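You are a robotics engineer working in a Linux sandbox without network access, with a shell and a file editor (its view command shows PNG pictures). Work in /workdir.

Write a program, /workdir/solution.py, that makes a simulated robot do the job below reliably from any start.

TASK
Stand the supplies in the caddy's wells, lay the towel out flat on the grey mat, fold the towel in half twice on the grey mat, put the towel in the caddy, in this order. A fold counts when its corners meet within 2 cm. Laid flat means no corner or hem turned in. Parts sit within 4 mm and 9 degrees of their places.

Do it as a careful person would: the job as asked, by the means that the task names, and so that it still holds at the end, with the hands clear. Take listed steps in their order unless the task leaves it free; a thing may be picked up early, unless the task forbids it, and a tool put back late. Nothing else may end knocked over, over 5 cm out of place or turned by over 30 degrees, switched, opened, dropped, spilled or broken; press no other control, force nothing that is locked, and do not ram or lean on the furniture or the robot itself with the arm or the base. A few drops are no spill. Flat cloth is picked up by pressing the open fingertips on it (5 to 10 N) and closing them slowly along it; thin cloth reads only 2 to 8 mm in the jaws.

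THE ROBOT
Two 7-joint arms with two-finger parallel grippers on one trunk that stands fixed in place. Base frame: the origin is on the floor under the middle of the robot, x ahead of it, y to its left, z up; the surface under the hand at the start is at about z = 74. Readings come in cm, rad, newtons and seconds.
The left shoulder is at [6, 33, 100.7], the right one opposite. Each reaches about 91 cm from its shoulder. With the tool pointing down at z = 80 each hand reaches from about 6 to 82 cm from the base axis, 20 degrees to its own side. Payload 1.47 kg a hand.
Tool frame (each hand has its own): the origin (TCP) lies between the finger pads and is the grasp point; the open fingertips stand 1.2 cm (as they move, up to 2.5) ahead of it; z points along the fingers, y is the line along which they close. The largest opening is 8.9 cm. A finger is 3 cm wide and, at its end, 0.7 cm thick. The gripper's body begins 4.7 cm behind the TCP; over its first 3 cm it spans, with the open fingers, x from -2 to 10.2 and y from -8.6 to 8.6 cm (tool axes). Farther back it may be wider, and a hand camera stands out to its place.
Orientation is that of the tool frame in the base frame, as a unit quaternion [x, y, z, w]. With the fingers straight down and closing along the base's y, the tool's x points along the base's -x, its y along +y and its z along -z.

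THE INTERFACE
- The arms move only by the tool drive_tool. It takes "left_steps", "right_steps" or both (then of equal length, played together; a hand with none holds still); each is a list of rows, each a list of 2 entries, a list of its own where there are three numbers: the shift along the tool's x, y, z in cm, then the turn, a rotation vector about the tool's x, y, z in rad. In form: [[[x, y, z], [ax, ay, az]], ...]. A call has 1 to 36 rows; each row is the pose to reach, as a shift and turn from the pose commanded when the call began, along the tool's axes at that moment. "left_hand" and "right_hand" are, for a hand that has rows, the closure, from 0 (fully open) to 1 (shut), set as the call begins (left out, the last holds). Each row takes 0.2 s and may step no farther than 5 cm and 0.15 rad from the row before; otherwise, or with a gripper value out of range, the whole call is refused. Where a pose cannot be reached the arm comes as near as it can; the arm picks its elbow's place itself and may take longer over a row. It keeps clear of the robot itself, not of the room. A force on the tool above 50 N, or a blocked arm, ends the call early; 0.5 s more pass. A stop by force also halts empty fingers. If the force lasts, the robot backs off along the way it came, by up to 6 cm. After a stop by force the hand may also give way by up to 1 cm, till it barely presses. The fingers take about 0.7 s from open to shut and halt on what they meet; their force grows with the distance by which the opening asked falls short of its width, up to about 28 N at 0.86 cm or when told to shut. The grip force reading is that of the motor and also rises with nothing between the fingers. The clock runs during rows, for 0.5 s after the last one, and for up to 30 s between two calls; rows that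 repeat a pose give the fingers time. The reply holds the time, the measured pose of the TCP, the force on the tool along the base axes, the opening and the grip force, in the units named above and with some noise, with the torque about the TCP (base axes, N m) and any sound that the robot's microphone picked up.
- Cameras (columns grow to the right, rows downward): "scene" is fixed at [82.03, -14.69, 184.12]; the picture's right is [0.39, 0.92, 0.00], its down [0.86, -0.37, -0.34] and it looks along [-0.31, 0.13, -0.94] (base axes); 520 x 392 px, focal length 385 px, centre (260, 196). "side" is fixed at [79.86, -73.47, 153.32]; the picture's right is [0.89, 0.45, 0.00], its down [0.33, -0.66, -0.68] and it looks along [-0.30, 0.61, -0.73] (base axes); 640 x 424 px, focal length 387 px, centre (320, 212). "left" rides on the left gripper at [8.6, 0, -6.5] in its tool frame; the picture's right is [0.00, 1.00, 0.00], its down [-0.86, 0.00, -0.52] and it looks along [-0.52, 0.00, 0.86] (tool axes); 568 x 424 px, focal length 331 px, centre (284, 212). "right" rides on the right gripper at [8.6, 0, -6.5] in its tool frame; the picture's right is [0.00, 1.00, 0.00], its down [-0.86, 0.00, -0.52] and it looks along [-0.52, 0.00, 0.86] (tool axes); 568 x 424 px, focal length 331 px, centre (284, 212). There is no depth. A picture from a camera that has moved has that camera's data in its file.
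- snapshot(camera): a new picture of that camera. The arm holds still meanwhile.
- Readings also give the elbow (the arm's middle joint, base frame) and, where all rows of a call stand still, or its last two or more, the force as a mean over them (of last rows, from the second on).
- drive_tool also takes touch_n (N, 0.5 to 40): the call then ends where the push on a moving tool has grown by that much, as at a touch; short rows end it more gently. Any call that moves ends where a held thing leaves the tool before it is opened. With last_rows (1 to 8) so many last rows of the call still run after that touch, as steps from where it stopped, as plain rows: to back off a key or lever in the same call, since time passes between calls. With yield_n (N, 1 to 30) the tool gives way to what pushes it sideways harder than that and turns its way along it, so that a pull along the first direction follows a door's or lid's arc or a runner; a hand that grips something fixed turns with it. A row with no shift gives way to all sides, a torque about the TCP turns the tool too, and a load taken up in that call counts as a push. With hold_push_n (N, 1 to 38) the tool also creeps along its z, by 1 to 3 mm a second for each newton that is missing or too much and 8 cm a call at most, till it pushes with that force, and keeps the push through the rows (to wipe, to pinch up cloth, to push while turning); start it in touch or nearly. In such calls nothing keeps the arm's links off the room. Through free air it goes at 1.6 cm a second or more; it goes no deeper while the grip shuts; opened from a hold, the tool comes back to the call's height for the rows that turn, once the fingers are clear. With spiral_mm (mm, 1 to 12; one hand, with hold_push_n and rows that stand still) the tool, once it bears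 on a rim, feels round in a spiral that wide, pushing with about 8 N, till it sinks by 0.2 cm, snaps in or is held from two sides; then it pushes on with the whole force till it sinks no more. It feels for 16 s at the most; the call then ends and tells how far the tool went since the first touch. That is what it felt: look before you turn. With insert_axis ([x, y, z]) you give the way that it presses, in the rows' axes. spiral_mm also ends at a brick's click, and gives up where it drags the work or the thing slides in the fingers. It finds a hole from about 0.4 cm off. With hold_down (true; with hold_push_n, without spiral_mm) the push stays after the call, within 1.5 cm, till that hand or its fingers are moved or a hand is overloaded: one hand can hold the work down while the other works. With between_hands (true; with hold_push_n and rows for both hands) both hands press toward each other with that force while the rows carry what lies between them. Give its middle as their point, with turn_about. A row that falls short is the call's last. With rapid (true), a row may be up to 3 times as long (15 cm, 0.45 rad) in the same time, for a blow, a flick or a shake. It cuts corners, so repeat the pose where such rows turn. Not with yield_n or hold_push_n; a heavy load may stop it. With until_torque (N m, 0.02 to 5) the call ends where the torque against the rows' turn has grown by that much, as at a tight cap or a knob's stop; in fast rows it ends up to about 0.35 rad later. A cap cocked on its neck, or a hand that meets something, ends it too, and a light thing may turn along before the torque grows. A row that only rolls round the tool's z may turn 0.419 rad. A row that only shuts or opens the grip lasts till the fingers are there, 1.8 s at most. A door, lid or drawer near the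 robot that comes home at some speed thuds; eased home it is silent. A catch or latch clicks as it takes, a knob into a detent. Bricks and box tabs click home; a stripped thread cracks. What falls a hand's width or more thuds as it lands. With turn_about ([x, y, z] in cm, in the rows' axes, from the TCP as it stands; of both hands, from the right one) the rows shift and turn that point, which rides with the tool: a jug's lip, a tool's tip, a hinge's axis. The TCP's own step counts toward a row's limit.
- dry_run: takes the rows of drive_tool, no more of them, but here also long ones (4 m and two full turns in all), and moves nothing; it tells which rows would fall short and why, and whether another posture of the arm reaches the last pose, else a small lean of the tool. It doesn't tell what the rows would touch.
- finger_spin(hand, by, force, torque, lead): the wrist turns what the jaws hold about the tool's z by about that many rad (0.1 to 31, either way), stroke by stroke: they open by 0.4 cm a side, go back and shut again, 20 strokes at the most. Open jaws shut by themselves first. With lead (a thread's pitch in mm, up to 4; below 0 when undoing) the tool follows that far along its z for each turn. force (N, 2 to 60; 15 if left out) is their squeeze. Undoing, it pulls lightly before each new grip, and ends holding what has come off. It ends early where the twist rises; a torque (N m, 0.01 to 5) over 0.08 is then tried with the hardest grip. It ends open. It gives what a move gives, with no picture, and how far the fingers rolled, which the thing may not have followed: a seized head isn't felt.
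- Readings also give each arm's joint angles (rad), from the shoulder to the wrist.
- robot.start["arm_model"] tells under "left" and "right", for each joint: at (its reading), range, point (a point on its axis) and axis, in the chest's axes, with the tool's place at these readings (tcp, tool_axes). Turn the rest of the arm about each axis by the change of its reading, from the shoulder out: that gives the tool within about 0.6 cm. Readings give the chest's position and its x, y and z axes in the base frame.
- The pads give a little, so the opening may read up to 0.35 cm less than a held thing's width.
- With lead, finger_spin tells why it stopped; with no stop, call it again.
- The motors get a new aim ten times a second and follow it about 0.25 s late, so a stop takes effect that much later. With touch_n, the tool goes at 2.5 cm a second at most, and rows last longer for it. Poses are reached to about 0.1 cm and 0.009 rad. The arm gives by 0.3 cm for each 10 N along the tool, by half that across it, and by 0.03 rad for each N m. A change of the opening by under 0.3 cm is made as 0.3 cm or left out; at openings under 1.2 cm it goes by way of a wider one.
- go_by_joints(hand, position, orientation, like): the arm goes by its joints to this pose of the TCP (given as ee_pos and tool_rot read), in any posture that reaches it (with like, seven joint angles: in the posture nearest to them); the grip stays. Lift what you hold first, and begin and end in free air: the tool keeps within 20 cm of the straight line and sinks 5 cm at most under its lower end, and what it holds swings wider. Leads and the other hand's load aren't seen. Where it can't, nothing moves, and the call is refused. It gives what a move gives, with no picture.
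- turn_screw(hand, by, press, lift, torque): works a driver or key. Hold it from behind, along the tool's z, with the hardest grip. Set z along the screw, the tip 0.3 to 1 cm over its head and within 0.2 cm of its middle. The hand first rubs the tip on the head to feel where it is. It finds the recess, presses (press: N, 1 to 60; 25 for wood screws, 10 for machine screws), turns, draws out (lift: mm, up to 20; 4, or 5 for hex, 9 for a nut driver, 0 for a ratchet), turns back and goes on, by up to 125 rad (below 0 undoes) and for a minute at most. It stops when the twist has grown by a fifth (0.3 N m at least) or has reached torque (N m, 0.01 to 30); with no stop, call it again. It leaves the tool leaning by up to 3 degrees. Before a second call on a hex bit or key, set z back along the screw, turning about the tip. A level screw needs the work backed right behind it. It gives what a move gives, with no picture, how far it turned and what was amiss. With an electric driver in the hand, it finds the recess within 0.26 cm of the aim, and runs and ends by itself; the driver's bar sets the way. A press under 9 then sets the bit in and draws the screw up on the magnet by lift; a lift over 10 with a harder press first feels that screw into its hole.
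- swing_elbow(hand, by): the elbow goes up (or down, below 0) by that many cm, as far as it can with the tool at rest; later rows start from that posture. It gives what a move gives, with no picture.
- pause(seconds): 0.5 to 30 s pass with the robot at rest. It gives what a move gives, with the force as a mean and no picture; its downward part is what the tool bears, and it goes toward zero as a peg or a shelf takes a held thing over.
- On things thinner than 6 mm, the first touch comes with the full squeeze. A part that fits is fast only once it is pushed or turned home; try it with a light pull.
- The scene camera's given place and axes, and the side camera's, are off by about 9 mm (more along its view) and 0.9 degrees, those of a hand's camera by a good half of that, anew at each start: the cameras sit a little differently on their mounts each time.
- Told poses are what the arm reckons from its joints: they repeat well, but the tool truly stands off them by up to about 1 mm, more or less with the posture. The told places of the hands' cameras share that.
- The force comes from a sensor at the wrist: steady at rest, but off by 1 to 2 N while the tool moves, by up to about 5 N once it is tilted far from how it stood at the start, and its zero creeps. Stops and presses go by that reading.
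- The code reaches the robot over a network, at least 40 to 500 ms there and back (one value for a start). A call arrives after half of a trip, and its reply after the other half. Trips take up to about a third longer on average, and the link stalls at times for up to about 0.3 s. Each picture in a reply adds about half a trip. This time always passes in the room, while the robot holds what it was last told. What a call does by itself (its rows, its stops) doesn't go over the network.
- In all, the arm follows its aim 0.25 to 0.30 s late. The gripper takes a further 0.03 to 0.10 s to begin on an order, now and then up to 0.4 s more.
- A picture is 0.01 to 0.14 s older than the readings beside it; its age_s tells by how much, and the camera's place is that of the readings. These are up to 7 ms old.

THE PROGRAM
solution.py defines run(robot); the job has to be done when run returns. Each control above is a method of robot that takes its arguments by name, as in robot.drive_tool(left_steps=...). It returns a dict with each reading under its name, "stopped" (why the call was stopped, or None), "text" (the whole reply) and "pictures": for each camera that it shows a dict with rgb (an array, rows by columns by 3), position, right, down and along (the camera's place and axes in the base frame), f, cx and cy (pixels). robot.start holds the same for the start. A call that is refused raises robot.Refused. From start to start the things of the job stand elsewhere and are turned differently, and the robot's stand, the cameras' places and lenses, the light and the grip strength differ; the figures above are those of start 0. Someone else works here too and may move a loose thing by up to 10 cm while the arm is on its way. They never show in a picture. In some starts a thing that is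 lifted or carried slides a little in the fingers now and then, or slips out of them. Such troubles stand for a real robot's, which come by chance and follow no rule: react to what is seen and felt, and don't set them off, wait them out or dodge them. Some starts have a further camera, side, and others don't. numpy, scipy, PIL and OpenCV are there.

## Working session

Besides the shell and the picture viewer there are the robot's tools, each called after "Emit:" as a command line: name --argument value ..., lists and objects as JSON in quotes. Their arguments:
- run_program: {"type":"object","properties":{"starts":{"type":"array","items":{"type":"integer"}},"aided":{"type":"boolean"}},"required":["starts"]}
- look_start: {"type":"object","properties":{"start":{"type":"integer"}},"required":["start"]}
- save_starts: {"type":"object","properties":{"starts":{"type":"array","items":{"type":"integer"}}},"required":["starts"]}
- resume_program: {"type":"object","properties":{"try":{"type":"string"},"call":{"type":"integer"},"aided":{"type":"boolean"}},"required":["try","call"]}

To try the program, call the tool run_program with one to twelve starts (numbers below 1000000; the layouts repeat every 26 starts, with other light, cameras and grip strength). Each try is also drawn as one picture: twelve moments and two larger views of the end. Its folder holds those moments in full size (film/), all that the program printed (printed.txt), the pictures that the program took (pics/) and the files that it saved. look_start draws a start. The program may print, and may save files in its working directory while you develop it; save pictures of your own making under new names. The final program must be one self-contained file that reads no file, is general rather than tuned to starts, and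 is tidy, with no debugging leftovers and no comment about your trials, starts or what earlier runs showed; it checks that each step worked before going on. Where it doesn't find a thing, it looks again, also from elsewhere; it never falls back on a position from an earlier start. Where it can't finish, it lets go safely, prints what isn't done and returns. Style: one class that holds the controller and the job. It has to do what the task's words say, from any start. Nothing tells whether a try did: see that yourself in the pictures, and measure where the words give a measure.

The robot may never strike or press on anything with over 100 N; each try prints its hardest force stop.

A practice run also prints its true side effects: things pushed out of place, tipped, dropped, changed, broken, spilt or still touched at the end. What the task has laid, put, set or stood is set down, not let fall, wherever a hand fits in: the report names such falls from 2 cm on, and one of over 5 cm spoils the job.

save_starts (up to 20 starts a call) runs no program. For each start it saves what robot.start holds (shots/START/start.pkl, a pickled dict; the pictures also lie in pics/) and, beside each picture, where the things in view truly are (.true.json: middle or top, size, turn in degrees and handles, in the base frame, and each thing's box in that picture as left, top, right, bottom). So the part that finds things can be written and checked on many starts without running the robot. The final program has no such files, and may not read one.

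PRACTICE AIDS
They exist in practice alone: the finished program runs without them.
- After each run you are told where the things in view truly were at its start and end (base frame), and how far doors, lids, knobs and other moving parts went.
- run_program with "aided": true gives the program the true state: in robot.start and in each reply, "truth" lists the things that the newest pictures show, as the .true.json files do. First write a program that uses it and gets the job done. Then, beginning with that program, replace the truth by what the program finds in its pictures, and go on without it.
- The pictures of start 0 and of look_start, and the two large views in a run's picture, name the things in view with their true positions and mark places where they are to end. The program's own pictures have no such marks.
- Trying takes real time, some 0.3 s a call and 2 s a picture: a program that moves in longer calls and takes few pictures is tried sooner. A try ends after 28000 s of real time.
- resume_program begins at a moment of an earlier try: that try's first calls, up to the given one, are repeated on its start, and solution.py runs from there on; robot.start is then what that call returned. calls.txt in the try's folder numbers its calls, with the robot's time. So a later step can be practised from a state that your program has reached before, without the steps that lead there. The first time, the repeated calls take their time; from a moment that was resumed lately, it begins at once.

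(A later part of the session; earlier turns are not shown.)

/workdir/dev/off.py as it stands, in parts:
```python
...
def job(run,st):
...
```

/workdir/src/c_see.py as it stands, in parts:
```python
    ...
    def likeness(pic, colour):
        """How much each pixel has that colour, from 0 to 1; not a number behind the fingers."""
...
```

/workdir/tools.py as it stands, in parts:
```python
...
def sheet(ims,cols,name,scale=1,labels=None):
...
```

```bash
cd /workdir && cat sh2.py dev/off.py /tmp/ev.sh; ls runs/025_start56 | head -30; grep -nE '^ *[<>](stand_supply|hunt|examine|plan|pick|put|let_go|looks_seated)' runs/025_start56/log.txt | cut -c1-260 | sed -n 1,140p
```

```text
import sys
from tools import *
# usage: sh2.py RUN start:i,j,k start:i,j  [scale] [cols]
run=sys.argv[1]; ims=[]; lab=[]; rest=[a for a in sys.argv[2:] if ':' not in a]
for a in sys.argv[2:]:
    if ':' in a:
        st,idx=a.split(':'); S=snaps(f'{run}_start{st}')
        for t in idx.split(','):
            if t.lstrip('-').isdigit(): P=[(int(t)%len(S))]
            elif '..' in t: P=range(int(t.split('..')[0]),min(len(S),int(t.split('..')[1])+1))
            else:
                P=[i for i,p in enumerate(S) if t.split('#')[0] in p['tag']]
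                if '#' in t: P=P[int(t.split('#')[1]):][:1]
            for i in P:
                im=marked(S[i]); ims.append(im[:,20:588] if im.shape[1]==640 else im); lab.append(f'{st}/{i}')
sheet(ims,int(rest[1]) if len(rest)>1 else 4,'v/a.png',float(rest[0]) if rest else .6,lab)
import sys; sys.path.insert(0,'/workdir')
from tools import *
import glob,time
np.set_printoptions(precision=2,suppress=True,linewidth=200)
exec(''.join(open(f).read() for f in sorted(glob.glob('/workdir/src/*.py'))))
def job(run,st):
    S=snaps(f'{run}_start{st}'); J=Job(Record(start=load(st%26))); J.mounts=S[-1]['mounts']
    for p in S:
        h=p['cam']
        if h in HANDS: p['P']=J.hand_picture(h,p['pic'],np.array(p['read'][h+'_ee_pos'])-TABLE,Rotation.from_quat(p['read'][h+'_tool_rot']).as_matrix(),p['read'][h+'_opening'])
    T=S[-1]['truth']
    if 'caddy' in T:
        J.caddy=Record(place=np.r_[np.array(T['caddy']['top'][:2])+[0,3.4],0],turn=spin(np.radians(T['caddy']['yaw']-90)))
        J.mat=Record(place=np.r_[T['grey mat']['top'][:2],0],turn=np.eye(3))
    return J,S,T
def pix(P,X): return Job.pixels(P,np.asarray(X,float)-P.position)
def draw(P,X,im=None,col=(255,0,0),r=1):
    im=(P.rgb.clip(0,1.1)*230).astype(np.uint8).copy() if im is None else im
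    X=np.atleast_2d(X); X=np.c_[X,np.zeros(len(X))] if X.shape[1]==2 else X
    for u in pix(P,X): cv2.circle(im,tuple(int(np.clip(v,-999,1999)) for v in u),r,col,-1 if r<3 else 1)
    return im
grep -nE "SHORT|<take_corner False|<spot_corner None|<pinch False|<hover False|<go_by_joints False|<lay False|<stretch 0|>drop_towel|<lay_long|limit|SNAP.*(survey|find_long_hem)" runs/$1/log.txt | awk -v s=$2 '/lay_long/{c=1} c' | sed 's/array//g; s/  */ /g; s/wall=.*//; s/out of reach, approached as far as the arm can: //' | cut -c1-210 | head -${2:-50}
calls.txt
film
film.png
log.txt
pics
printed.txt
snap000_left.pkl
snap001_left.pkl
snap002_left.pkl
snap003_right.pkl
snap004_right.pkl
snap005_right.pkl
snap006_scene.pkl
snap007_right.pkl
snap008_right.pkl
snap009_left.pkl
snap010_left.pkl
snap011_left.pkl
snap012_left.pkl
snap013_left.pkl
snap014_left.pkl
snap015_left.pkl
snap016_left.pkl
snap017_left.pkl
snap018_left.pkl
snap019_left.pkl
snap020_left.pkl
snap021_left.pkl
snap022_left.pkl
snap023_left.pkl
76:>stand_supply spares case
77: >pick spares case
78:  >plan spares case {place=[60.34  6.28  2.3 ] turn=(yaw-114 z[0. 0. 1.]) score=0.97}
79:  <plan {hand=left grip=[60.34  6.28  2.2   1.16 -0.   -0.  ] width=2.20 xy=None lean=0.00 yaw=7.85 place=[ 0.   0.  -0.1] turn=(yaw-0 z[ 0.  0. -1.]) cost=0.66} TRUE [60.3, 6.3, 76.3] 66.0 0
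84:  >plan spares case {place=[60.32  6.35  2.3 ] turn=(yaw-114 z[0. 0. 1.]) score=1.00}
85:  <plan {hand=left grip=[60.32  6.35  2.2   1.15 -0.   -0.  ] width=2.20 xy=None lean=0.00 yaw=7.85 place=[ 0.   0.  -0.1] turn=(yaw-0 z[ 0.  0. -1.]) cost=0.66} TRUE [60.3, 6.3, 76.3] 66.0 0
93: <pick {hand=left grip=[60.32  6.35  2.2   1.15 -0.   -0.  ] width=2.20 xy=None lean=0.00 yaw=7.85 place=[ 0.    0.   -0.08] turn=(yaw-0 z[ 0.  0. -1.]) cost=0.66} TRUE [60.3, 6.3, 76.3] 66.0 0
94: >put spares case {hand=left grip=[60.32  6.35  2.2   1.15 -0.   -0.  ] width=2.20 xy=None lean=0.00 yaw=7.85 place=[ 0.    0.   -0.08] turn=(yaw-0 z[ 0.  0. -1.]) cost=0.66}
106: <put True TRUE [39.5, 4.3, 76.7] 90.0 0
107: >looks_seated spares case left
117: <looks_seated True TRUE [39.5, 4.3, 76.7] 90.0 0
118:<stand_supply None TRUE [39.5, 4.3, 76.7] 90.0 0
119:>stand_supply cell tester
120: >pick cell tester
121:  >plan cell tester {place=[67.23 11.61  3.2 ] turn=(yaw19 z[0. 0. 1.]) score=0.57}
122:  <plan {hand=left grip=[67.23 11.61  3.    3.47  0.    0.  ] width=1.30 xy=None lean=0.00 yaw=7.85 place=[ 0.   0.  -0.2] turn=(yaw-0 z[ 0.  0. -1.]) cost=0.25} TRUE [67.3, 11.6, 77.2] -161.0 0
127:  >plan cell tester {place=[67.28 11.68  3.2 ] turn=(yaw18 z[0. 0. 1.]) score=0.79}
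128:  <plan {hand=left grip=[67.28 11.68  3.    3.45  0.    0.  ] width=1.30 xy=None lean=0.00 yaw=7.85 place=[ 0.   0.  -0.2] turn=(yaw-0 z[ 0.  0. -1.]) cost=0.24} TRUE [67.3, 11.6, 77.2] -161.0 0
136: <pick {hand=left grip=[67.28 11.68  3.    3.45  0.    0.  ] width=1.30 xy=None lean=0.00 yaw=7.85 place=[-0.    0.   -0.25] turn=(yaw-0 z[ 0.  0. -1.]) cost=0.24} TRUE [67.3, 11.6, 77.2] -161.0 0
137: >put cell tester {hand=left grip=[67.28 11.68  3.    3.45  0.    0.  ] width=1.30 xy=None lean=0.00 yaw=7.85 place=[-0.    0.   -0.25] turn=(yaw-0 z[ 0.  0. -1.]) cost=0.24}
149: <put True TRUE [49.5, 4.3, 77.6] 90.0 0
150: >looks_seated cell tester left
160: <looks_seated True TRUE [49.5, 4.3, 77.6] 90.0 0
161:<stand_supply None TRUE [49.5, 4.3, 77.6] 90.0 0
162:>stand_supply receiver battery
163: >pick receiver battery
164:  >plan receiver battery {place=[51.79 15.33  2.7 ] turn=(yaw87 z[0. 0. 1.]) score=0.96}
165:  <plan {hand=left grip=[51.79 15.33  2.7   3.08  0.   -0.  ] width=3.00 xy=None lean=0.00 yaw=7.85 place=[0. 0. 0.] turn=(yaw-90 z[ 0.  0. -1.]) cost=0.15} TRUE [51.9, 15.3, 76.8] 88.0 0
170:  >plan receiver battery {place=[51.79 15.46  2.7 ] turn=(yaw88 z[0. 0. 1.]) score=0.90}
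171:  <plan {hand=left grip=[51.79 15.46  2.7   3.1   0.   -0.  ] width=3.00 xy=None lean=0.00 yaw=7.85 place=[0. 0. 0.] turn=(yaw-90 z[ 0.  0. -1.]) cost=0.15} TRUE [51.9, 15.3, 76.8] 88.0 0
176: <pick None TRUE [57.2, 10.0, 76.8] 87.0 0
177: >let_go
180: <let_go None
181: >hunt receiver battery
200:  >examine receiver battery [57.1 10.   2.7] {place=[51.79 15.46  2.7 ] turn=(yaw88 z[0. 0. 1.]) score=0.45}
225:  <examine {place=[57.19 10.08  2.7 ] turn=(yaw176 z[0. 0. 1.]) score=0.98} TRUE [57.2, 10.0, 76.8] 87.0 0
226: <hunt None TRUE [57.2, 10.0, 76.8] 87.0 0
227: >pick receiver battery
228:  >plan receiver battery {place=[57.19 10.08  2.7 ] turn=(yaw176 z[0. 0. 1.]) score=0.98}
229:  <plan {hand=left grip=[57.19 10.08  2.7   3.07  0.   -0.  ] width=3.00 xy=None lean=0.00 yaw=1.57 place=[0. 0. 0.] turn=(yaw180 z[ 0.  0. -1.]) cost=0.15} TRUE [57.2, 10.0, 76.8] 87.0 0
234:  >plan receiver battery {place=[57.1  10.13  2.7 ] turn=(yaw179 z[0. 0. 1.]) score=0.90}
235:  <plan {hand=left grip=[57.1  10.13  2.7   3.12  0.   -0.  ] width=3.00 xy=None lean=0.00 yaw=1.57 place=[0. 0. 0.] turn=(yaw180 z[ 0.  0. -1.]) cost=0.16} TRUE [57.2, 10.0, 76.8] 87.0 0
243: <pick {hand=left grip=[57.1  10.13  2.7   3.12  0.   -0.  ] width=3.00 xy=None lean=0.00 yaw=1.57 place=[ 0.    0.   -0.08] turn=(yaw180 z[ 0.  0. -1.]) cost=0.16} TRUE [57.2, 10.0, 76.8] 87.0 0
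244: >put receiver battery {hand=left grip=[57.1  10.13  2.7   3.12  0.   -0.  ] width=3.00 xy=None lean=0.00 yaw=1.57 place=[ 0.    0.   -0.08] turn=(yaw180 z[ 0.  0. -1.]) cost=0.16}
257: <put True TRUE [29.5, 4.2, 77.2] 0.0 0
258: >looks_seated receiver battery left
268: <looks_seated True TRUE [29.5, 4.2, 77.2] 0.0 0
269:<stand_supply None TRUE [29.5, 4.2, 77.2] 0.0 0
270:>stand_supply grease pot
271: >pick grease pot
272:  >plan grease pot {place=[45.35 13.45  2.35] turn=(yaw-169 z[0. 0. 1.]) score=0.79}
273:  <plan {hand=left grip=[45.35 13.45  2.6   2.62  0.   -0.  ] width=3.90 xy=None lean=0.00 yaw=3.14 place=[0.   0.   0.25] turn=(yaw139 z[ 0.  0. -1.]) cost=1.12} TRUE [45.4, 13.5, 76.3] -109.0 0
278:  >plan grease pot {place=[45.3  13.45  2.35] turn=(yaw-153 z[0. 0. 1.]) score=0.85}
279:  <plan {hand=left grip=[45.3  13.45  2.6   2.62  0.   -0.  ] width=3.90 xy=None lean=0.00 yaw=3.14 place=[0.   0.   0.25] turn=(yaw123 z[ 0.  0. -1.]) cost=1.12} TRUE [45.4, 13.5, 76.3] -109.0 0
287: <pick {hand=left grip=[45.3  13.45  2.6   2.62  0.   -0.  ] width=3.90 xy=None lean=0.00 yaw=3.14 place=[ 0.   -0.    0.21] turn=(yaw123 z[ 0.  0. -1.]) cost=1.12} TRUE [45.4, 13.4, 76.3] -109.0 0
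288: >put grease pot {hand=left grip=[45.3  13.45  2.6   2.62  0.   -0.  ] width=3.90 xy=None lean=0.00 yaw=3.14 place=[ 0.   -0.    0.21] turn=(yaw123 z[ 0.  0. -1.]) cost=1.12}
300: <put True TRUE [44.5, 4.0, 76.7] -79.0 0
301: >looks_seated grease pot left
311: <looks_seated True TRUE [44.5, 4.0, 76.7] -79.0 0
312:<stand_supply None TRUE [44.5, 4.0, 76.7] -79.0 0
313:>stand_supply shaft oiler
314: >pick shaft oiler
315:  >plan shaft oiler {place=[34.38 15.28  2.8 ] turn=(yaw-45 z[0. 0. 1.]) score=0.90}
316:  <plan {hand=left grip=[34.38 15.28  2.7   2.62  0.   -0.  ] width=2.60 xy=None lean=0.00 yaw=3.14 place=[ 0.   0.  -0.1] turn=(yaw15 z[ 0.  0. -1.]) cost=0.12} TRUE [34.5, 15.3, 78.1] -85.0 0
321:  >plan shaft oiler {place=[34.46 15.42  2.8 ] turn=(yaw-52 z[0. 0. 1.]) score=0.89}
322:  <plan {hand=left grip=[34.46 15.42  2.7   2.62  0.   -0.  ] width=2.60 xy=None lean=0.00 yaw=3.14 place=[ 0.   0.  -0.1] turn=(yaw22 z[ 0.  0. -1.]) cost=0.12} TRUE [34.5, 15.3, 78.1] -85.0 0
330: <pick {hand=left grip=[34.46 15.42  2.7   2.62  0.   -0.  ] width=2.60 xy=None lean=0.00 yaw=3.14 place=[ 0.    0.   -0.04] turn=(yaw22 z[ 0.  0. -1.]) cost=0.12} TRUE [34.6, 15.3, 78.1] -85.0 0
331: >put shaft oiler {hand=left grip=[34.46 15.42  2.7   2.62  0.   -0.  ] width=2.60 xy=None lean=0.00 yaw=3.14 place=[ 0.    0.   -0.04] turn=(yaw22 z[ 0.  0. -1.]) cost=0.12}
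333: <put False TRUE [35.6, 12.9, 75.6] -15.0 86
334: >let_go
337: <let_go None
338: >hunt shaft oiler
357:  >examine shaft oiler [35.27 11.35  1.29] {place=[34.56  4.    0.  ] turn=(yaw-22 z[0. 0. 1.])}
384:  <examine {place=[35.4  11.25  1.29] turn=(yaw170 z[0.17 0.99 0.  ]) score=0.82} TRUE [35.6, 12.5, 75.3] -10.0 90
385: <hunt None TRUE [35.6, 12.5, 75.3] -10.0 90
386: >pick shaft oiler
387:  >plan shaft oiler {place=[35.4  11.25  1.29] turn=(yaw170 z[0.17 0.99 0.  ]) score=0.82}
388:  <plan {hand=left grip=[35.4  11.25  0.69  4.54  0.    0.  ] width=2.60 xy=[39.45 -9.86  0.  ] lean=-0.00 yaw=1.57 place=[ 0.   0.  -0.6] turn=(yaw-90 z[ 1. -0. -0.]) cost=4.41} TRUE [35.6, 12.5, 75.3] -10.0 90
393:  >plan shaft oiler {place=[35.3  11.27  1.29] turn=(yaw170 z[0.18 0.98 0.  ]) score=1.27}
394:  <plan {hand=left grip=[35.3  11.27  0.69  4.53  0.    0.  ] width=2.60 xy=[39.45 -9.86  0.  ] lean=-0.00 yaw=1.57 place=[ 0.   0.  -0.6] turn=(yaw-90 z[ 1. -0. -0.]) cost=4.40} TRUE [35.6, 12.5, 75.3] -10.0 90
402: <pick {hand=left grip=[35.3  11.27  0.69  4.53  0.    0.  ] width=2.60 xy=[39.45 -9.86  0.  ] lean=-0.00 yaw=1.57 place=[ 0.   -0.   -0.57] turn=(yaw-90 z[ 1. -0. -0.]) cost=4.40} TRUE [35.6, 12.5, 75.3] -10.0 90
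403: >put shaft oiler {hand=left grip=[35.3  11.27  0.69  4.53  0.    0.  ] width=2.60 xy=[39.45 -9.86  0.  ] lean=-0.00 yaw=1.57 place=[ 0.   -0.   -0.57] turn=(yaw-90 z[ 1. -0. -0.]) cost=4.40}
423: <put True TRUE [39.5, -11.2, 75.7] 180.0 90
424: >let_go
427: <let_go None
428: >hunt shaft oiler
450:  >examine shaft oiler [ 39.53 -10.38   1.69] {place=[39.37 -9.88  0.  ] turn=(yaw-1 z[-0.01 -1.   -0.  ])}
479:  <examine {place=[39.53 -9.91  1.92] turn=(yaw-3 z[-0.01 -1.   -0.01]) score=0.71} TRUE [39.5, -11.2, 75.7] 180.0 90
480: <hunt None TRUE [39.5, -11.2, 75.7] 180.0 90
481: >pick shaft oiler
482:  >plan shaft oiler {place=[39.53 -9.91  1.92] turn=(yaw-3 z[-0.01 -1.   -0.01]) score=0.71}
483:  <plan {hand=right grip=[39.53 -9.39  2.22  4.7   0.01  1.05] width=2.60 xy=[ 39.2  -11.69   0.  ] lean=-0.53 yaw=1.57 place=[-0.52  0.   -0.3 ] turn=(yaw13 z[-0.51 -0.   -0.86]) cost=2.04} TRUE [39.5, -11.2, 75.7] 180.0 90
488:  >plan shaft oiler {place=[39.57 -9.96  1.92] turn=(yaw-2 z[ 0.   -1.   -0.01]) score=0.52}
489:  <plan {hand=right grip=[39.57 -9.44  2.22  4.71 -0.    1.05] width=2.60 xy=[ 39.2  -11.69   0.  ] lean=-0.53 yaw=1.57 place=[-0.52  0.   -0.3 ] turn=(yaw13 z[-0.51  0.   -0.86]) cost=2.04} TRUE [39.5, -11.2, 75.7] 180.0 90
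497: <pick {hand=right grip=[39.57 -9.44  2.22  4.71 -0.    1.05] width=2.60 xy=[ 39.2  -11.69   0.  ] lean=-0.53 yaw=1.57 place=[-0.52 -0.   -0.3 ] turn=(yaw13 z[-0.51  0.   -0.86]) cost=2.04} TRUE [39.5, -11.2, 75.7] 180.0 90
498: >put shaft oiler {hand=right grip=[39.57 -9.44  2.22  4.71 -0.    1.05] width=2.60 xy=[ 39.2  -11.69   0.  ] lean=-0.53 yaw=1.57 place=[-0.52 -0.   -0.3 ] turn=(yaw13 z[-0.51  0.   -0.86]) cost=2.04}
500: <put False TRUE [44.9, -8.6, 75.7] -61.0 90
501: >let_go
504: <let_go None
505: >hunt shaft oiler
524:  >examine shaft oiler [43.92 -9.55  1.69] {place=[ 39.18 -11.88   0.  ] turn=(yaw-101 z[-0.01 -0.    1.  ])}
553:  <examine {place=[43.81 -9.25  1.69] turn=(yaw30 z[0.87 0.49 0.  ]) score=0.65} TRUE [44.9, -8.6, 75.7] -61.0 90
554: <hunt None TRUE [44.9, -8.6, 75.7] -61.0 90
555: >pick shaft oiler
556:  >plan shaft oiler {place=[43.81 -9.25  1.69] turn=(yaw30 z[0.87 0.49 0.  ]) score=0.65}
557:  <plan {hand=right grip=[43.81 -9.25  1.09  3.66  0.    0.  ] width=2.60 xy=[39.2  -9.65  0.  ] lean=-0.00 yaw=1.57 place=[ 0.   0.  -0.6] turn=(yaw-0 z[ 1. -0. -0.]) cost=4.33} TRUE [44.9, -8.6, 75.7] -61.0 90
562:  >plan shaft oiler {place=[43.99 -9.25  1.69] turn=(yaw29 z[0.88 0.48 0.  ]) score=1.03}
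563:  <plan {hand=right grip=[43.99 -9.25  1.09  3.64  0.    0.  ] width=2.60 xy=[39.2  -9.65  0.  ] lean=-0.00 yaw=1.57 place=[ 0.   0.  -0.6] turn=(yaw-0 z[ 1. -0. -0.]) cost=4.34} TRUE [44.9, -8.6, 75.7] -61.0 90
571: <pick {hand=right grip=[43.99 -9.25  1.09  3.64  0.    0.  ] width=2.60 xy=[39.2  -9.65  0.  ] lean=-0.00 yaw=1.57 place=[ 0.    0.   -0.56] turn=(yaw-0 z[ 1. -0. -0.]) cost=4.34} TRUE [45.0, -8.8, 75.7] -62.0 90
572: >put shaft oiler {hand=right grip=[43.99 -9.25  1.09  3.64  0.    0.  ] width=2.60 xy=[39.2  -9.65  0.  ] lean=-0.00 yaw=1.57 place=[ 0.    0.   -0.56] turn=(yaw-0 z[ 1. -0. -0.]) cost=4.34}
574: <put False TRUE [40.8, -10.1, 75.7] -148.0 90
575: >let_go
578: <let_go None
579: >hunt shaft oiler
598:  >examine shaft oiler [40.21 -9.52  1.69] {place=[39.91 -9.64  0.  ] turn=(yaw54 z[ 0.31 -0.95 -0.  ])}
627:  <examine {place=[40.01 -8.93  1.69] turn=(yaw-57 z[ 0.54 -0.84  0.  ]) score=0.60} TRUE [40.8, -10.1, 75.7] -148.0 90
628: <hunt None TRUE [40.8, -10.1, 75.7] -148.0 90
629: >pick shaft oiler
630:  >plan shaft oiler {place=[40.01 -8.93  1.69] turn=(yaw-57 z[ 0.54 -0.84  0.  ]) score=0.60}
631:  <plan {hand=right grip=[39.72 -8.49  2.    5.29 -0.57  0.88] width=2.60 xy=[ 39.62 -11.66   0.  ] lean=-0.52 yaw=3.14 place=[-0.53  0.   -0.3 ] turn=(yaw-180 z[-0.5  -0.   -0.87]) cost=3.27} TRUE [40.8, -10.1, 75.7] -148.0 90
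636:  >plan shaft oiler {place=[40.23 -9.06  1.69] turn=(yaw-57 z[ 0.54 -0.84  0.  ]) score=0.51}
637:  <plan {hand=right grip=[39.95 -8.62  2.    5.29 -0.57  0.88] width=2.60 xy=[ 39.62 -11.66   0.  ] lean=-0.52 yaw=3.14 place=[-0.53  0.   -0.3 ] turn=(yaw-180 z[-0.5   0.   -0.87]) cost=3.62} TRUE [40.8, -10.1, 75.7] -148.0 90
645: <pick {hand=right grip=[39.95 -8.62  2.    5.29 -0.57  0.88] width=2.60 xy=[ 39.62 -11.66   0.  ] lean=-0.52 yaw=3.14 place=[-0.61  0.   -0.25] turn=(yaw-180 z[-0.5   0.   -0.87]) cost=3.62} TRUE [40.9, -10.0, 75.7] -148.0 90
646: >put shaft oiler {hand=right grip=[39.95 -8.62  2.    5.29 -0.57  0.88] width=2.60 xy=[ 39.62 -11.66   0.  ] lean=-0.52 yaw=3.14 place=[-0.61  0.   -0.25] turn=(yaw-180 z[-0.5   0.   -0.87]) cost=3.62}
648: <put False TRUE [38.1, -3.1, 76.6] 172.0 76
649: >let_go
652: <let_go None
653: >hunt shaft oiler
672:  >examine shaft oiler [38.07 -4.63  1.69] {place=[ 40.09 -11.4    0.  ] turn=(yaw-169 z[ 0.02 -0.23  0.97])}
701:  <examine {place=[39.02 -6.46  1.07] turn=(yaw84 z[-0.41  0.28  0.87]) score=0.42} TRUE [38.1, -3.1, 76.6] 172.0 76
874: <hunt None TRUE [38.1, -3.1, 76.6] 172.0 76
875: >pick shaft oiler
876:  >plan shaft oiler {place=[39.02 -6.46  1.07] turn=(yaw84 z[-0.41  0.28  0.87]) score=0.42}
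877:  <plan {hand=left grip=[39.02 -6.46  0.47  2.54  0.   -0.  ] width=2.60 xy=[ 39.63 -11.58   0.  ] lean=-0.52 yaw=1.57 place=[ 0.   0.  -0.6] turn=(yaw-119 z[-0.49 -0.   -0.87]) cost=0.66} TRUE [38.1, -3.1, 76.6] 172.0 76
882:  >plan shaft oiler {place=[39.11 -6.36  1.07] turn=(yaw92 z[-0.44  0.22  0.87]) score=0.39}
883:  <plan {hand=left grip=[39.11 -6.36  0.47  2.68  0.   -0.  ] width=2.60 xy=[ 39.63 -11.58   0.  ] lean=-0.52 yaw=1.57 place=[ 0.   0.  -0.6] turn=(yaw-119 z[-0.49 -0.   -0.87]) cost=0.68} TRUE [38.1, -3.1, 76.6] 172.0 76
891: <pick None TRUE [30.2, -6.1, 75.7] 35.0 90
892: >let_go
895: <let_go None
896: >hunt shaft oiler
```

```bash
cd /workdir && for r in 326,333 397,406 491,500 566,574 639,648; do sed -n ${r}p runs/025_start56/log.txt | cut -c1-330; echo; done; grep -nE '^ *<(put|pick)' runs/025_start56/log.txt | sed 's/{.*}/PLAN/' | tail -22; cat runs/025_start56/printed.txt | tail -5
```

```text
  <fit {place=[34.46 15.37  2.8 ] turn=(yaw-43 z[0. 0. 1.]) score=0.86}
   drive l n=9 t=258 o=None>4.61 [34.48 15.41  2.76  2.62  0.   -0.  ] F [-0.3  0.4 -0.3] q [-0.1 -0.1  0.7  2.7  0.1  0.5 -0.1] touch_n 
   drive l n=2 t=260 o=2.30>2.56 [34.5  15.41  2.77  2.62  0.    0.  ] F [-1.   0.9  2.5] q [-0.1 -0.1  0.7  2.7  0.1  0.5 -0.1] 
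   drive l n=2 t=261 o=0>2.56 [34.51 15.4   2.78  2.62  0.    0.  ] F [-1.   1.   2.7] q [-0.1 -0.1  0.7  2.7  0.1  0.5 -0.1] 
 <pick {hand=left grip=[34.46 15.42  2.7   2.62  0.   -0.  ] width=2.60 xy=None lean=0.00 yaw=3.14 place=[ 0.    0.   -0.04] turn=(yaw22 z[ 0.  0. -1.]) cost=0.12} TRUE [34.6, 15.3, 78.1] -85.0 0
 >put shaft oiler {hand=left grip=[34.46 15.42  2.7   2.62  0.   -0.  ] width=2.60 xy=None lean=0.00 yaw=3.14 place=[ 0.    0.   -0.04] turn=(yaw22 z[ 0.  0. -1.]) cost=0.12}
   drive l n=11 t=263 o=None>0.0 [34.56  4.   13.31  3.14 -0.   -0.  ] F [ 0.   0.5 -0.2] q [-0.2 -0.2  1.   2.4  0.2  0.9  0.6] stopped in row 10 (left hand): the held thing left the tool; the commanded pose is now the measured one
 <put False TRUE [35.6, 12.9, 75.6] -15.0 86

  >fit [pic,pic] [35.3  11.27  1.29] (yaw170 z[0.18 0.98 0.  ]) 0.30
  <fit {place=[35.33 11.24  1.29] turn=(yaw170 z[0.18 0.98 0.  ]) score=1.17}
   drive l n=6 t=307 o=None>4.61 [35.4  11.21  0.72  4.53 -0.   -0.  ] F [ 0.   0.1 -0.3] q [-0.2  0.1  0.8  2.6 -0.2  0.4  2.2] touch_n 
   drive l n=2 t=309 o=2.30>2.56 [35.4  11.23  0.73  4.53  0.    0.  ] F [-0.1  0.1 -0.2] q [-0.2  0.1  0.8  2.6 -0.2  0.4  2.2] 
   drive l n=2 t=310 o=0>2.56 [35.4  11.23  0.73  4.53  0.    0.  ] F [-0.2  0.1 -0.1] q [-0.2  0.1  0.8  2.6 -0.2  0.4  2.2] 
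 <pick {hand=left grip=[35.3  11.27  0.69  4.53  0.    0.  ] width=2.60 xy=[39.45 -9.86  0.  ] lean=-0.00 yaw=1.57 place=[ 0.   -0.   -0.57] turn=(yaw-90 z[ 1. -0. -0.]) cost=4.40} TRUE [35.6, 12.5, 75.3] -10.0 90
 >put shaft oiler {hand=left grip=[35.3  11.27  0.69  4.53  0.    0.  ] width=2.60 xy=[39.45 -9.86  0.  ] lean=-0.00 yaw=1.57 place=[ 0.   -0.   -0.57] turn=(yaw-90 z[ 1. -0. -0.]) cost=4.40}
   drive l n=29 t=317 o=None>2.56 [39.5  -9.77 11.39  1.57 -0.   -0.  ] F [ 0.   0.1 -0.5] q [ 0.1  0.5  0.9  1.9 -0.5  1.  -0.3] 
   SNAP 46 left put/bring wall=451 
  >fit [pic] [39.47 -6.46  0.  ] (yaw-0 z[0. 0. 1.]) 0.50

   SNAP 53 right stand_supply/pick wall=539 
  >fit [pic,pic] [39.57 -9.96  1.92] (yaw-2 z[ 0.   -1.   -0.01]) 0.30
  <fit {place=[ 39.54 -10.     1.92] turn=(yaw-2 z[ 0.   -1.   -0.01]) score=0.81}
   drive r n=6 t=381 o=None>4.54 [39.58 -9.46  2.23  4.71  0.01  1.05] F [0.2 0.1 0.1] q [-0.4  0.4  0.5  2.5  1.4  0.9 -2.8] touch_n 
   drive r n=2 t=383 o=2.30>2.56 [39.57 -9.47  2.22  4.71  0.    1.06] F [0.2 0.1 0.2] q [-0.4  0.4  0.5  2.5  1.4  0.9 -2.8] 
   drive r n=2 t=385 o=0>2.56 [39.57 -9.47  2.22  4.71  0.    1.06] F [ 0.1 -0.1  0.3] q [-0.4  0.4  0.5  2.5  1.4  0.9 -2.8] 
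 <pick {hand=right grip=[39.57 -9.44  2.22  4.71 -0.    1.05] width=2.60 xy=[ 39.2  -11.69   0.  ] lean=-0.53 yaw=1.57 place=[-0.52 -0.   -0.3 ] turn=(yaw13 z[-0.51  0.   -0.86]) cost=2.04} TRUE [39.5, -11.2, 75.7] 180.0 90
 >put shaft oiler {hand=right grip=[39.57 -9.44  2.22  4.71 -0.    1.05] width=2.60 xy=[ 39.2  -11.69   0.  ] lean=-0.53 yaw=1.57 place=[-0.52 -0.   -0.3 ] turn=(yaw13 z[-0.51  0.   -0.86]) cost=2.04}
   drive r n=36 t=392 o=None>0.0 [ 39.18 -11.88  12.95   1.58   0.     0.53] F [-0.3  0.4  0.5] q [-0.5 -0.4  0.8  2.6  1.   0.9  1.1] stopped in row 36 (right hand): the held thing left the tool; the commanded pose is now the measured one
 <put False TRUE [44.9, -8.6, 75.7] -61.0 90

  >fit [pic,pic] [43.99 -9.25  1.69] (yaw29 z[0.88 0.48 0.  ]) 0.30
  <fit {place=[43.93 -9.24  1.69] turn=(yaw29 z[0.88 0.48 0.  ]) score=0.88}
   drive r n=6 t=440 o=None>4.54 [43.98 -9.29  1.13  3.64 -0.   -0.  ] F [0.  0.2 0.2] q [-1.7 -0.5  2.2  2.3  0.6  0.7 -0.4] touch_n 
   drive r n=2 t=442 o=2.30>2.56 [43.97 -9.29  1.14  3.64 -0.   -0.  ] F [-0.2  0.3  0.2] q [-1.7 -0.4  2.2  2.3  0.6  0.7 -0.4] 
   drive r n=2 t=444 o=0>2.56 [43.98 -9.29  1.14  3.64 -0.   -0.  ] F [0.  0.2 0.1] q [-1.7 -0.4  2.2  2.3  0.6  0.7 -0.4] 
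 <pick {hand=right grip=[43.99 -9.25  1.09  3.64  0.    0.  ] width=2.60 xy=[39.2  -9.65  0.  ] lean=-0.00 yaw=1.57 place=[ 0.    0.   -0.56] turn=(yaw-0 z[ 1. -0. -0.]) cost=4.34} TRUE [45.0, -8.8, 75.7] -62.0 90
 >put shaft oiler {hand=right grip=[43.99 -9.25  1.09  3.64  0.    0.  ] width=2.60 xy=[39.2  -9.65  0.  ] lean=-0.00 yaw=1.57 place=[ 0.    0.   -0.56] turn=(yaw-0 z[ 1. -0. -0.]) cost=4.34}
   drive r n=22 t=448 o=None>0.0 [39.91 -9.64 11.29  1.89  0.    0.  ] F [-0.2  0.1  0.4] q [-0.9 -0.4  1.4  2.4  0.6  0.9  1.4] stopped in row 17 (right hand): the held thing left the tool; the commanded pose is now the measured one
 <put False TRUE [40.8, -10.1, 75.7] -148.0 90

   SNAP 65 right stand_supply/pick wall=703 
  >fit [pic,pic] [40.23 -9.06  1.69] (yaw-57 z[ 0.54 -0.84  0.  ]) 0.30
  <fit {place=[40.23 -9.05  1.69] turn=(yaw-57 z[ 0.55 -0.84  0.  ]) score=0.80}
   drive r n=6 t=496 o=None>4.54 [39.97 -8.56  2.09  5.29 -0.57  0.87] F [-0.5  0.1  1.7] q [-0.5  0.7  0.7  2.2  0.6  1.  -2.5] touch_n 
   drive r n=2 t=498 o=2.30>2.56 [39.96 -8.55  2.09  5.28 -0.57  0.87] F [-0.4  0.5  1.8] q [-0.5  0.7  0.7  2.1  0.6  1.  -2.4] 
   drive r n=2 t=499 o=0>2.56 [39.98 -8.53  2.06  5.29 -0.57  0.87] F [-0.3  1.   2.9] q [-0.5  0.7  0.7  2.2  0.6  1.  -2.5] 
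 <pick {hand=right grip=[39.95 -8.62  2.    5.29 -0.57  0.88] width=2.60 xy=[ 39.62 -11.66   0.  ] lean=-0.52 yaw=3.14 place=[-0.61  0.   -0.25] turn=(yaw-180 z[-0.5   0.   -0.87]) cost=3.62} TRUE [40.9, -10.0, 75.7] -148.0 90
 >put shaft oiler {hand=right grip=[39.95 -8.62  2.    5.29 -0.57  0.88] width=2.60 xy=[ 39.62 -11.66   0.  ] lean=-0.52 yaw=3.14 place=[-0.61  0.   -0.25] turn=(yaw-180 z[-0.5   0.   -0.87]) cost=3.62}
   drive r n=29 t=505 o=None>0.0 [ 40.09 -11.4   12.85   3.39  -0.53   0.11] F [0.1 0.1 0. ] q [-0.1  0.3  0.5  2.   0.2  1.4  0.1] stopped in row 24 (right hand): the held thing left the tool; the commanded pose is now the measured one
 <put False TRUE [38.1, -3.1, 76.6] 172.0 76

243: <pick PLAN TRUE [57.2, 10.0, 76.8] 87.0 0
257: <put True TRUE [29.5, 4.2, 77.2] 0.0 0
287: <pick PLAN TRUE [45.4, 13.4, 76.3] -109.0 0
300: <put True TRUE [44.5, 4.0, 76.7] -79.0 0
330: <pick PLAN TRUE [34.6, 15.3, 78.1] -85.0 0
333: <put False TRUE [35.6, 12.9, 75.6] -15.0 86
402: <pick PLAN TRUE [35.6, 12.5, 75.3] -10.0 90
423: <put True TRUE [39.5, -11.2, 75.7] 180.0 90
497: <pick PLAN TRUE [39.5, -11.2, 75.7] 180.0 90
500: <put False TRUE [44.9, -8.6, 75.7] -61.0 90
571: <pick PLAN TRUE [45.0, -8.8, 75.7] -62.0 90
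574: <put False TRUE [40.8, -10.1, 75.7] -148.0 90
645: <pick PLAN TRUE [40.9, -10.0, 75.7] -148.0 90
648: <put False TRUE [38.1, -3.1, 76.6] 172.0 76
891: <pick None TRUE [30.2, -6.1, 75.7] 35.0 90
965: <pick PLAN TRUE [30.1, -6.1, 75.7] 35.0 90
986: <put True TRUE [39.7, -10.7, 75.7] -179.0 90
1057: <pick PLAN TRUE [39.7, -10.7, 75.7] -179.0 90
1060: <put False TRUE [38.8, -3.2, 76.6] 9.0 77
1301: <pick None TRUE [38.9, -3.5, 76.5] 7.0 78
1481: <pick PLAN TRUE [38.9, -3.5, 76.5] 7.0 78
1502: <put True TRUE [39.7, -10.7, 75.7] 179.0 90
TIME {}
```

```bash
cd /workdir && cat dev/sup_stats.py; for d in runs/0*; do [ -f $d/log.txt ] || continue; n=$(grep -c 'held thing left' $d/log.txt); p=$(grep -cE '^ *<pick \{' $d/log.txt); if [ $p -gt 0 ]; then echo -n "$(basename $d):$p/$n($(grep -B1 'held thing left' $d/log.txt | grep -oE '>put [a-z]+' | cut -c6-7 | tr '\n' ' ')) "; fi; done; echo; cat runs/025_start56/calls.txt | head -5
```

```text
import re,sys,glob
run=sys.argv[1]
for f in sorted(glob.glob(f'runs/{run}_start*/log.txt')):
    L=open(f).read().split('\n'); out=[]; sc=[]
    for l in L:
        t=l.strip()
        if t.startswith('>stand_supply'): out.append('|'+t.split()[1][:4])
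        if t.startswith(('>pick','>put','>looks','>hunt')): sc=[]; sp=0
        if t.startswith('<fit'): sc.append(re.search(r'score=(\S+)}',t).group(1).lstrip('0'))
        if 'spiral_mm' in t: sp+=1
        if t.startswith('<pick None'): out.append('pickfail('+','.join(sc)+')')
        if t.startswith('<put'): out.append(('put' if 'True' in t else 'PUTFAIL')+'s'*sp)
        if t.startswith('<looks'): out.append(('ok' if 'True' in t[:20] else 'UNSEATED')+sc[-1])
        if t.startswith('<hunt'): out.append('H'+(t.split()[-1] if 'TRUE' in t else ''))
    print(f.split('/')[1][4:],*out)
015_start0:8/0() 015_start13:7/0() 015_start17:9/1(re ) 015_start19:6/0() 015_start2:5/0() 015_start22:5/0() 015_start24:6/0() 015_start25:13/3(re re re ) 015_start5:7/0() 015_start6:5/0() 016_start0:5/0() 016_start13:5/0() 016_start17:5/0() 016_start20:5/0() 016_start25:5/0() 016_start5:5/0() 020_start1:9/2(sp sp ) 020_start10:5/0() 020_start12:5/2() 020_start14:8/1(re ) 020_start17:5/0() 020_start20:5/1() 020_start23:5/0() 020_start25:8/2(sh ) 020_start3:9/2() 020_start4:5/1() 020_start6:5/3() 020_start9:5/1() 025_start54:5/0() 025_start55:5/0() 025_start56:12/5(sh sh sh sh sh ) 025_start57:5/0() 025_start59:5/1() 025_start62:5/0() 025_start63:5/0() 025_start64:5/0() 025_start65:5/0() 025_start66:5/0() 025_start72:5/0() 025_start76:6/1(sp ) 
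1 3.6 s go_by_joints
2 4.7 s drive_tool
3 5.0 s snapshot
4 8.0 s drive_tool
5 8.4 s snapshot
```

```bash
cd /workdir && sed -n 653,702p runs/025_start56/log.txt | grep -vE 'drive' | cut -c1-200; python3 sh2.py 025 56:66..69 0.8 2
```

```text
 >hunt shaft oiler
   SNAP 66 right stand_supply/hunt wall=728 
  >locate [pic] [ 40.09 -11.4    0.  ] 30 (yaw0 z[0. 0. 1.]) <bound method Job.floor of <<run_path>.D
   >fit [pic] array(3000, 3) array(3000, 3, 3) 1.07
   <fit {place=[38.5  -6.58  3.2 ] turn=(yaw-49 z[0. 0. 1.]) score=0.55}
  <locate {place=[38.5  -6.58  3.2 ] turn=(yaw-49 z[0. 0. 1.]) score=0.55}
  >locate [pic] [ 40.09 -11.4    0.  ] 30 (yaw0 z[ 0. -1.  0.]) <bound method Job.floor of <<run_path>.D
   >fit [pic] array(3000, 3) array(3000, 3, 3) 1.07
   <fit {place=[38.07 -4.63  1.69] turn=(yaw-175 z[-0.09  1.    0.  ]) score=1.10}
  <locate {place=[38.07 -4.63  1.69] turn=(yaw-175 z[-0.09  1.    0.  ]) score=1.10}
  >locate [pic] [ 40.09 -11.4    0.  ] 30 (yaw0 z[1. 0. 0.]) <bound method Job.floor of <<run_path>.D
   >fit [pic] array(3000, 3) array(3000, 3, 3) 1.07
   <fit {place=[38.07 -4.63  1.69] turn=(yaw95 z[-0.09  1.    0.  ]) score=1.10}
  <locate {place=[38.07 -4.63  1.69] turn=(yaw95 z[-0.09  1.    0.  ]) score=1.10}
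  >locate [pic] [ 40.09 -11.4    0.  ] 30 (yaw0 z[ 0. -0. -1.]) <bound method Job.floor of <<run_path>.D
   >fit [pic] array(3000, 3) array(3000, 3, 3) 1.07
   <fit {place=[38.64 -6.57  5.75] turn=(yaw-21 z[-0. -0. -1.]) score=0.57}
  <locate {place=[38.64 -6.57  5.75] turn=(yaw-21 z[-0. -0. -1.]) score=0.57}
  >examine shaft oiler [38.07 -4.63  1.69] {place=[ 40.09 -11.4    0.  ] turn=(yaw-169 z[ 0.02 -0.23  0.97])}
    SNAP 67 right hunt/examine wall=738 
    SNAP 68 right hunt/examine wall=745 
    SNAP 69 right hunt/examine wall=750 
   >fit [pic,pic,pic] [39.63 -6.26  0.  ] (yaw-0 z[0. 0. 1.]) 0.50
   <fit {place=[39.64 -6.18  0.  ] turn=(yaw-0 z[0. 0. 1.]) score=0.44}
   >locate [pic,pic,pic] [38.07 -4.63  1.69] 6 (yaw0 z[0. 0. 1.]) <bound method Job.floor of <<run_path>.D
    >fit [pic,pic,pic] array(3000, 3) array(3000, 3, 3) 1.07
    <fit {place=[38.14 -6.66  3.2 ] turn=(yaw-143 z[0. 0. 1.]) score=0.07}
   <locate {place=[38.14 -6.66  3.2 ] turn=(yaw-143 z[0. 0. 1.]) score=0.07}
   >locate [pic,pic,pic] [38.07 -4.63  1.69] 6 (yaw0 z[ 0. -1.  0.]) <bound method Job.floor of <<run_path>.D
    >fit [pic,pic,pic] array(3000, 3) array(3000, 3, 3) 1.07
    <fit {place=[37.88 -3.92  1.69] turn=(yaw8 z[ 0.14 -0.99  0.  ]) score=0.09}
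   <locate {place=[37.88 -3.92  1.69] turn=(yaw8 z[ 0.14 -0.99  0.  ]) score=0.09}
   >locate [pic,pic,pic] [38.07 -4.63  1.69] 6 (yaw0 z[1. 0. 0.]) <bound method Job.floor of <<run_path>.D
    >fit [pic,pic,pic] array(3000, 3) array(3000, 3, 3) 1.07
    <fit {place=[37.88 -3.92  1.69] turn=(yaw-82 z[ 0.14 -0.99  0.  ]) score=0.09}
   <locate {place=[37.88 -3.92  1.69] turn=(yaw-82 z[ 0.14 -0.99  0.  ]) score=0.09}
   >locate [pic,pic,pic] [38.07 -4.63  1.69] 6 (yaw0 z[ 0. -0. -1.]) <bound method Job.floor of <<run_path>.D
    >fit [pic,pic,pic] array(3000, 3) array(3000, 3, 3) 1.07
    <fit {place=[38.45 -6.15  5.75] turn=(yaw-58 z[-0. -0. -1.]) score=0.21}
   <locate {place=[38.45 -6.15  5.75] turn=(yaw-58 z[-0. -0. -1.]) score=0.21}
   >fit [pic,pic,pic] array(4000, 3) array(4000, 3, 3) 0.70 array(6, 6)
   <fit {place=[39.02 -6.46  1.07] turn=(yaw84 z[-0.41  0.28  0.87]) score=0.42}
   >fit [pic,pic,pic] [37.2  -5.21  4.95] (yaw84 z[ 0.41 -0.28 -0.87]) 0.30 array(6, 6)
   <fit {place=[37.26 -5.47  4.39] turn=(yaw82 z[ 0.52 -0.21 -0.83]) score=0.37}
  <examine {place=[39.02 -6.46  1.07] turn=(yaw84 z[-0.41  0.28  0.87]) score=0.42} TRUE [38.1, -3.1, 76.6] 172.0 76
```

View /workdir/v/a.png

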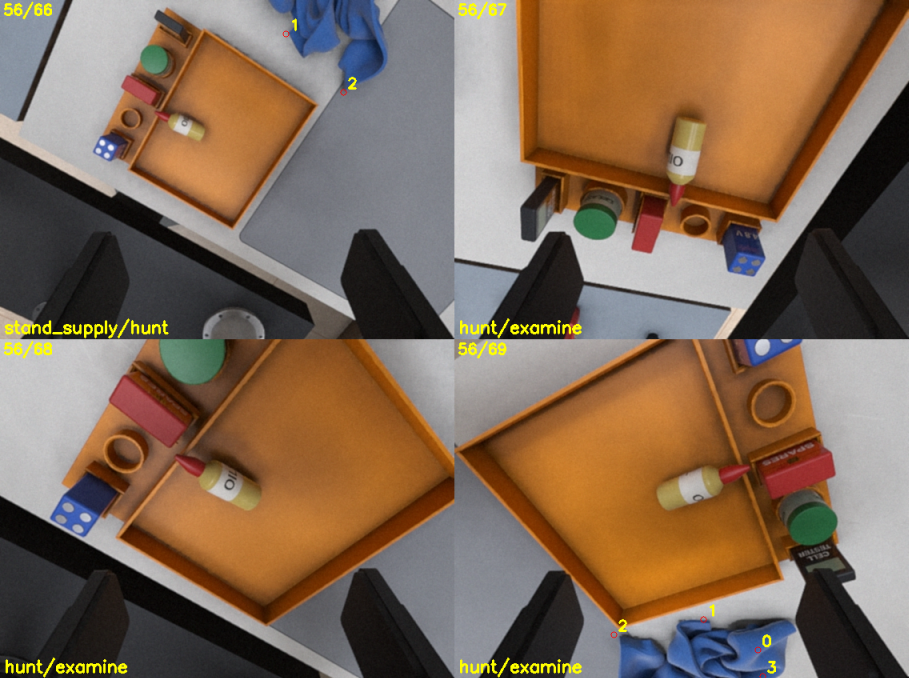

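```bash
cd /workdir && cat tools.py | head -60; cat > dev/t13.py <<'E'
exec(open('/workdir/dev/off.py').read())
J,S,T=job('025',56)
ims=[]
for i in (67,68,69):
    P=S[i]['P']; y=np.nan_to_num(J.likeness(P,'yellow')); r=np.nan_to_num(J.likeness(P,'red'))
    ims.append((P.rgb.clip(0,1)*255).astype(np.uint8)); ims.append((np.dstack([r,y,y*0])*255).astype(np.uint8))
    hsv=cv2.cvtColor(P.rgb.astype(np.float32),cv2.COLOR_RGB2HSV)
    o=(hsv[...,1]>.3)&(hsv[...,0]>15)&(hsv[...,0]<70)
    H=np.histogram2d(hsv[...,0][o],hsv[...,1][o],[np.arange(24,62,3),np.arange(.3,1.01,.1)])[0].astype(int); print(i);print(np.c_[np.arange(24,59,3),H])
sheet(ims,2,'v/a.png',.7)
E
python3 dev/t13.py
```

```text
import pickle, json, glob, numpy as np, cv2
def load(i): return pickle.load(open(f'/workdir/shots/{i}/start.pkl','rb'))
def truth(i):
    d={}
    for f in sorted(glob.glob(f'/workdir/shots/{i}/pics/*.true.json')):
        for t in json.load(open(f))['things']: d[t['name']]=t
    return d
def sheet(ims,cols,name,scale=1,labels=None):
    h=max(i.shape[0] for i in ims); w=max(i.shape[1] for i in ims)
    rows=(len(ims)+cols-1)//cols
    out=np.zeros((rows*h,cols*w,3),np.uint8)
    for k,i in enumerate(ims):
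        if i.ndim==2: i=np.dstack([i]*3)
        i=np.ascontiguousarray(i.astype(np.uint8))
        if labels is not None: cv2.putText(i,str(labels[k]),(4,18),0,0.6,(255,255,0),2)
        out[k//cols*h:k//cols*h+i.shape[0],k%cols*w:k%cols*w+i.shape[1]]=i
    if scale!=1: out=cv2.resize(out,None,fx=scale,fy=scale,interpolation=cv2.INTER_AREA if scale<1 else cv2.INTER_CUBIC)
    cv2.imwrite(name,out[...,::-1])
def proj(pic,X):
    d=np.asarray(X,float)-pic['position']; z=d@pic['along']
    return np.stack([pic['cx']+pic['f']*(d@pic['right'])/z,pic['cy']+pic['f']*(d@pic['down'])/z],-1)
def snaps(run):
    S=[pickle.load(open(f,'rb')) for f in sorted(glob.glob(f'/workdir/runs/{run}/snap*.pkl'))]
    for p in S:
        if p['pic']['rgb'].ndim<3: p['pic']['rgb']=cv2.imdecode(p['pic']['rgb'],1)
    return S
def marked(p):
    im=p['pic']['rgb'].copy()
    t=p['truth'].get('towel') if p.get('truth') else None
    if t:
        for k,u in enumerate(proj(p['pic'],t['own_corners'])):
            u=tuple(int(np.clip(x,-999,999)) for x in u); cv2.circle(im,u,4,(255,0,0),1); cv2.putText(im,str(k),(u[0]+5,u[1]-5),0,.6,(255,255,0),2)
    cv2.putText(im,str(p.get('tag','')),(5,im.shape[0]-8),0,.7,(255,255,0),2)
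    return im
67
[[   24   676   510  1227  6005  2184   867  7761]
 [   27   328   155  1358 33575 30340  8877  4362]
 [   30   304   119    57   170  1603  2429    65]
 [   33   285    79    48   107    18     0     0]
 [   36   186    48    87    82     3     0     0]
 [   39   132    43   191     3     0     0     0]
 [   42   257    86   266     2     0     0     0]
 [   45   177   261   231     0     2     0     0]
 [   48    44    11    10     0     0     0     0]
 [   51    25     5     3     2     0     0     0]
 [   54    20     2     4     1     0     0     0]
 [   57    12     2     1     0     0     0     0]]
68
[[   24  1223   731  4512  6090  2891  1436  5083]
 [   27   671   170   975 13124 43207  2995  2699]
 [   30   499   125    66   167  4141   827    54]
 [   33   379   125    65    75    76     6     0]
 [   36   309    87   116   102    10     1     0]
 [   39   246    84   213     6     2     0     0]
 [   42   178    92   285     3     0     0     0]
 [   45   142   393   209     6     0     0     0]
 [   48    96    20     1     0     0     0     0]
 [   51    58    17     4     0     0     0     0]
 [   54    33     5     1     0     0     0     0]
 [   57    27     4     2     0     0     0     0]]
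69
[[   24   405   641  2225  7616  3634  1177  6093]
 [   27    47    66   433  6283 18071  7369  5927]
 [   30    38    25    22    77 10747 26924   169]
 [   33    27     8    23   119    31    60     0]
 [   36    22     8    87    77     6     3     0]
 [   39    12    10   194    12     5     0     0]
 [   42    23    47   410     6     1     0     0]
 [   45    32   342   289     8     0     1     0]
 [   48     1     5     5     2     0     0     0]
 [   51     3     1     5     2     0     0     0]
 [   54     1     3     4     0     0     0     0]
 [   57     2     4     2     0     1     0     0]]
```

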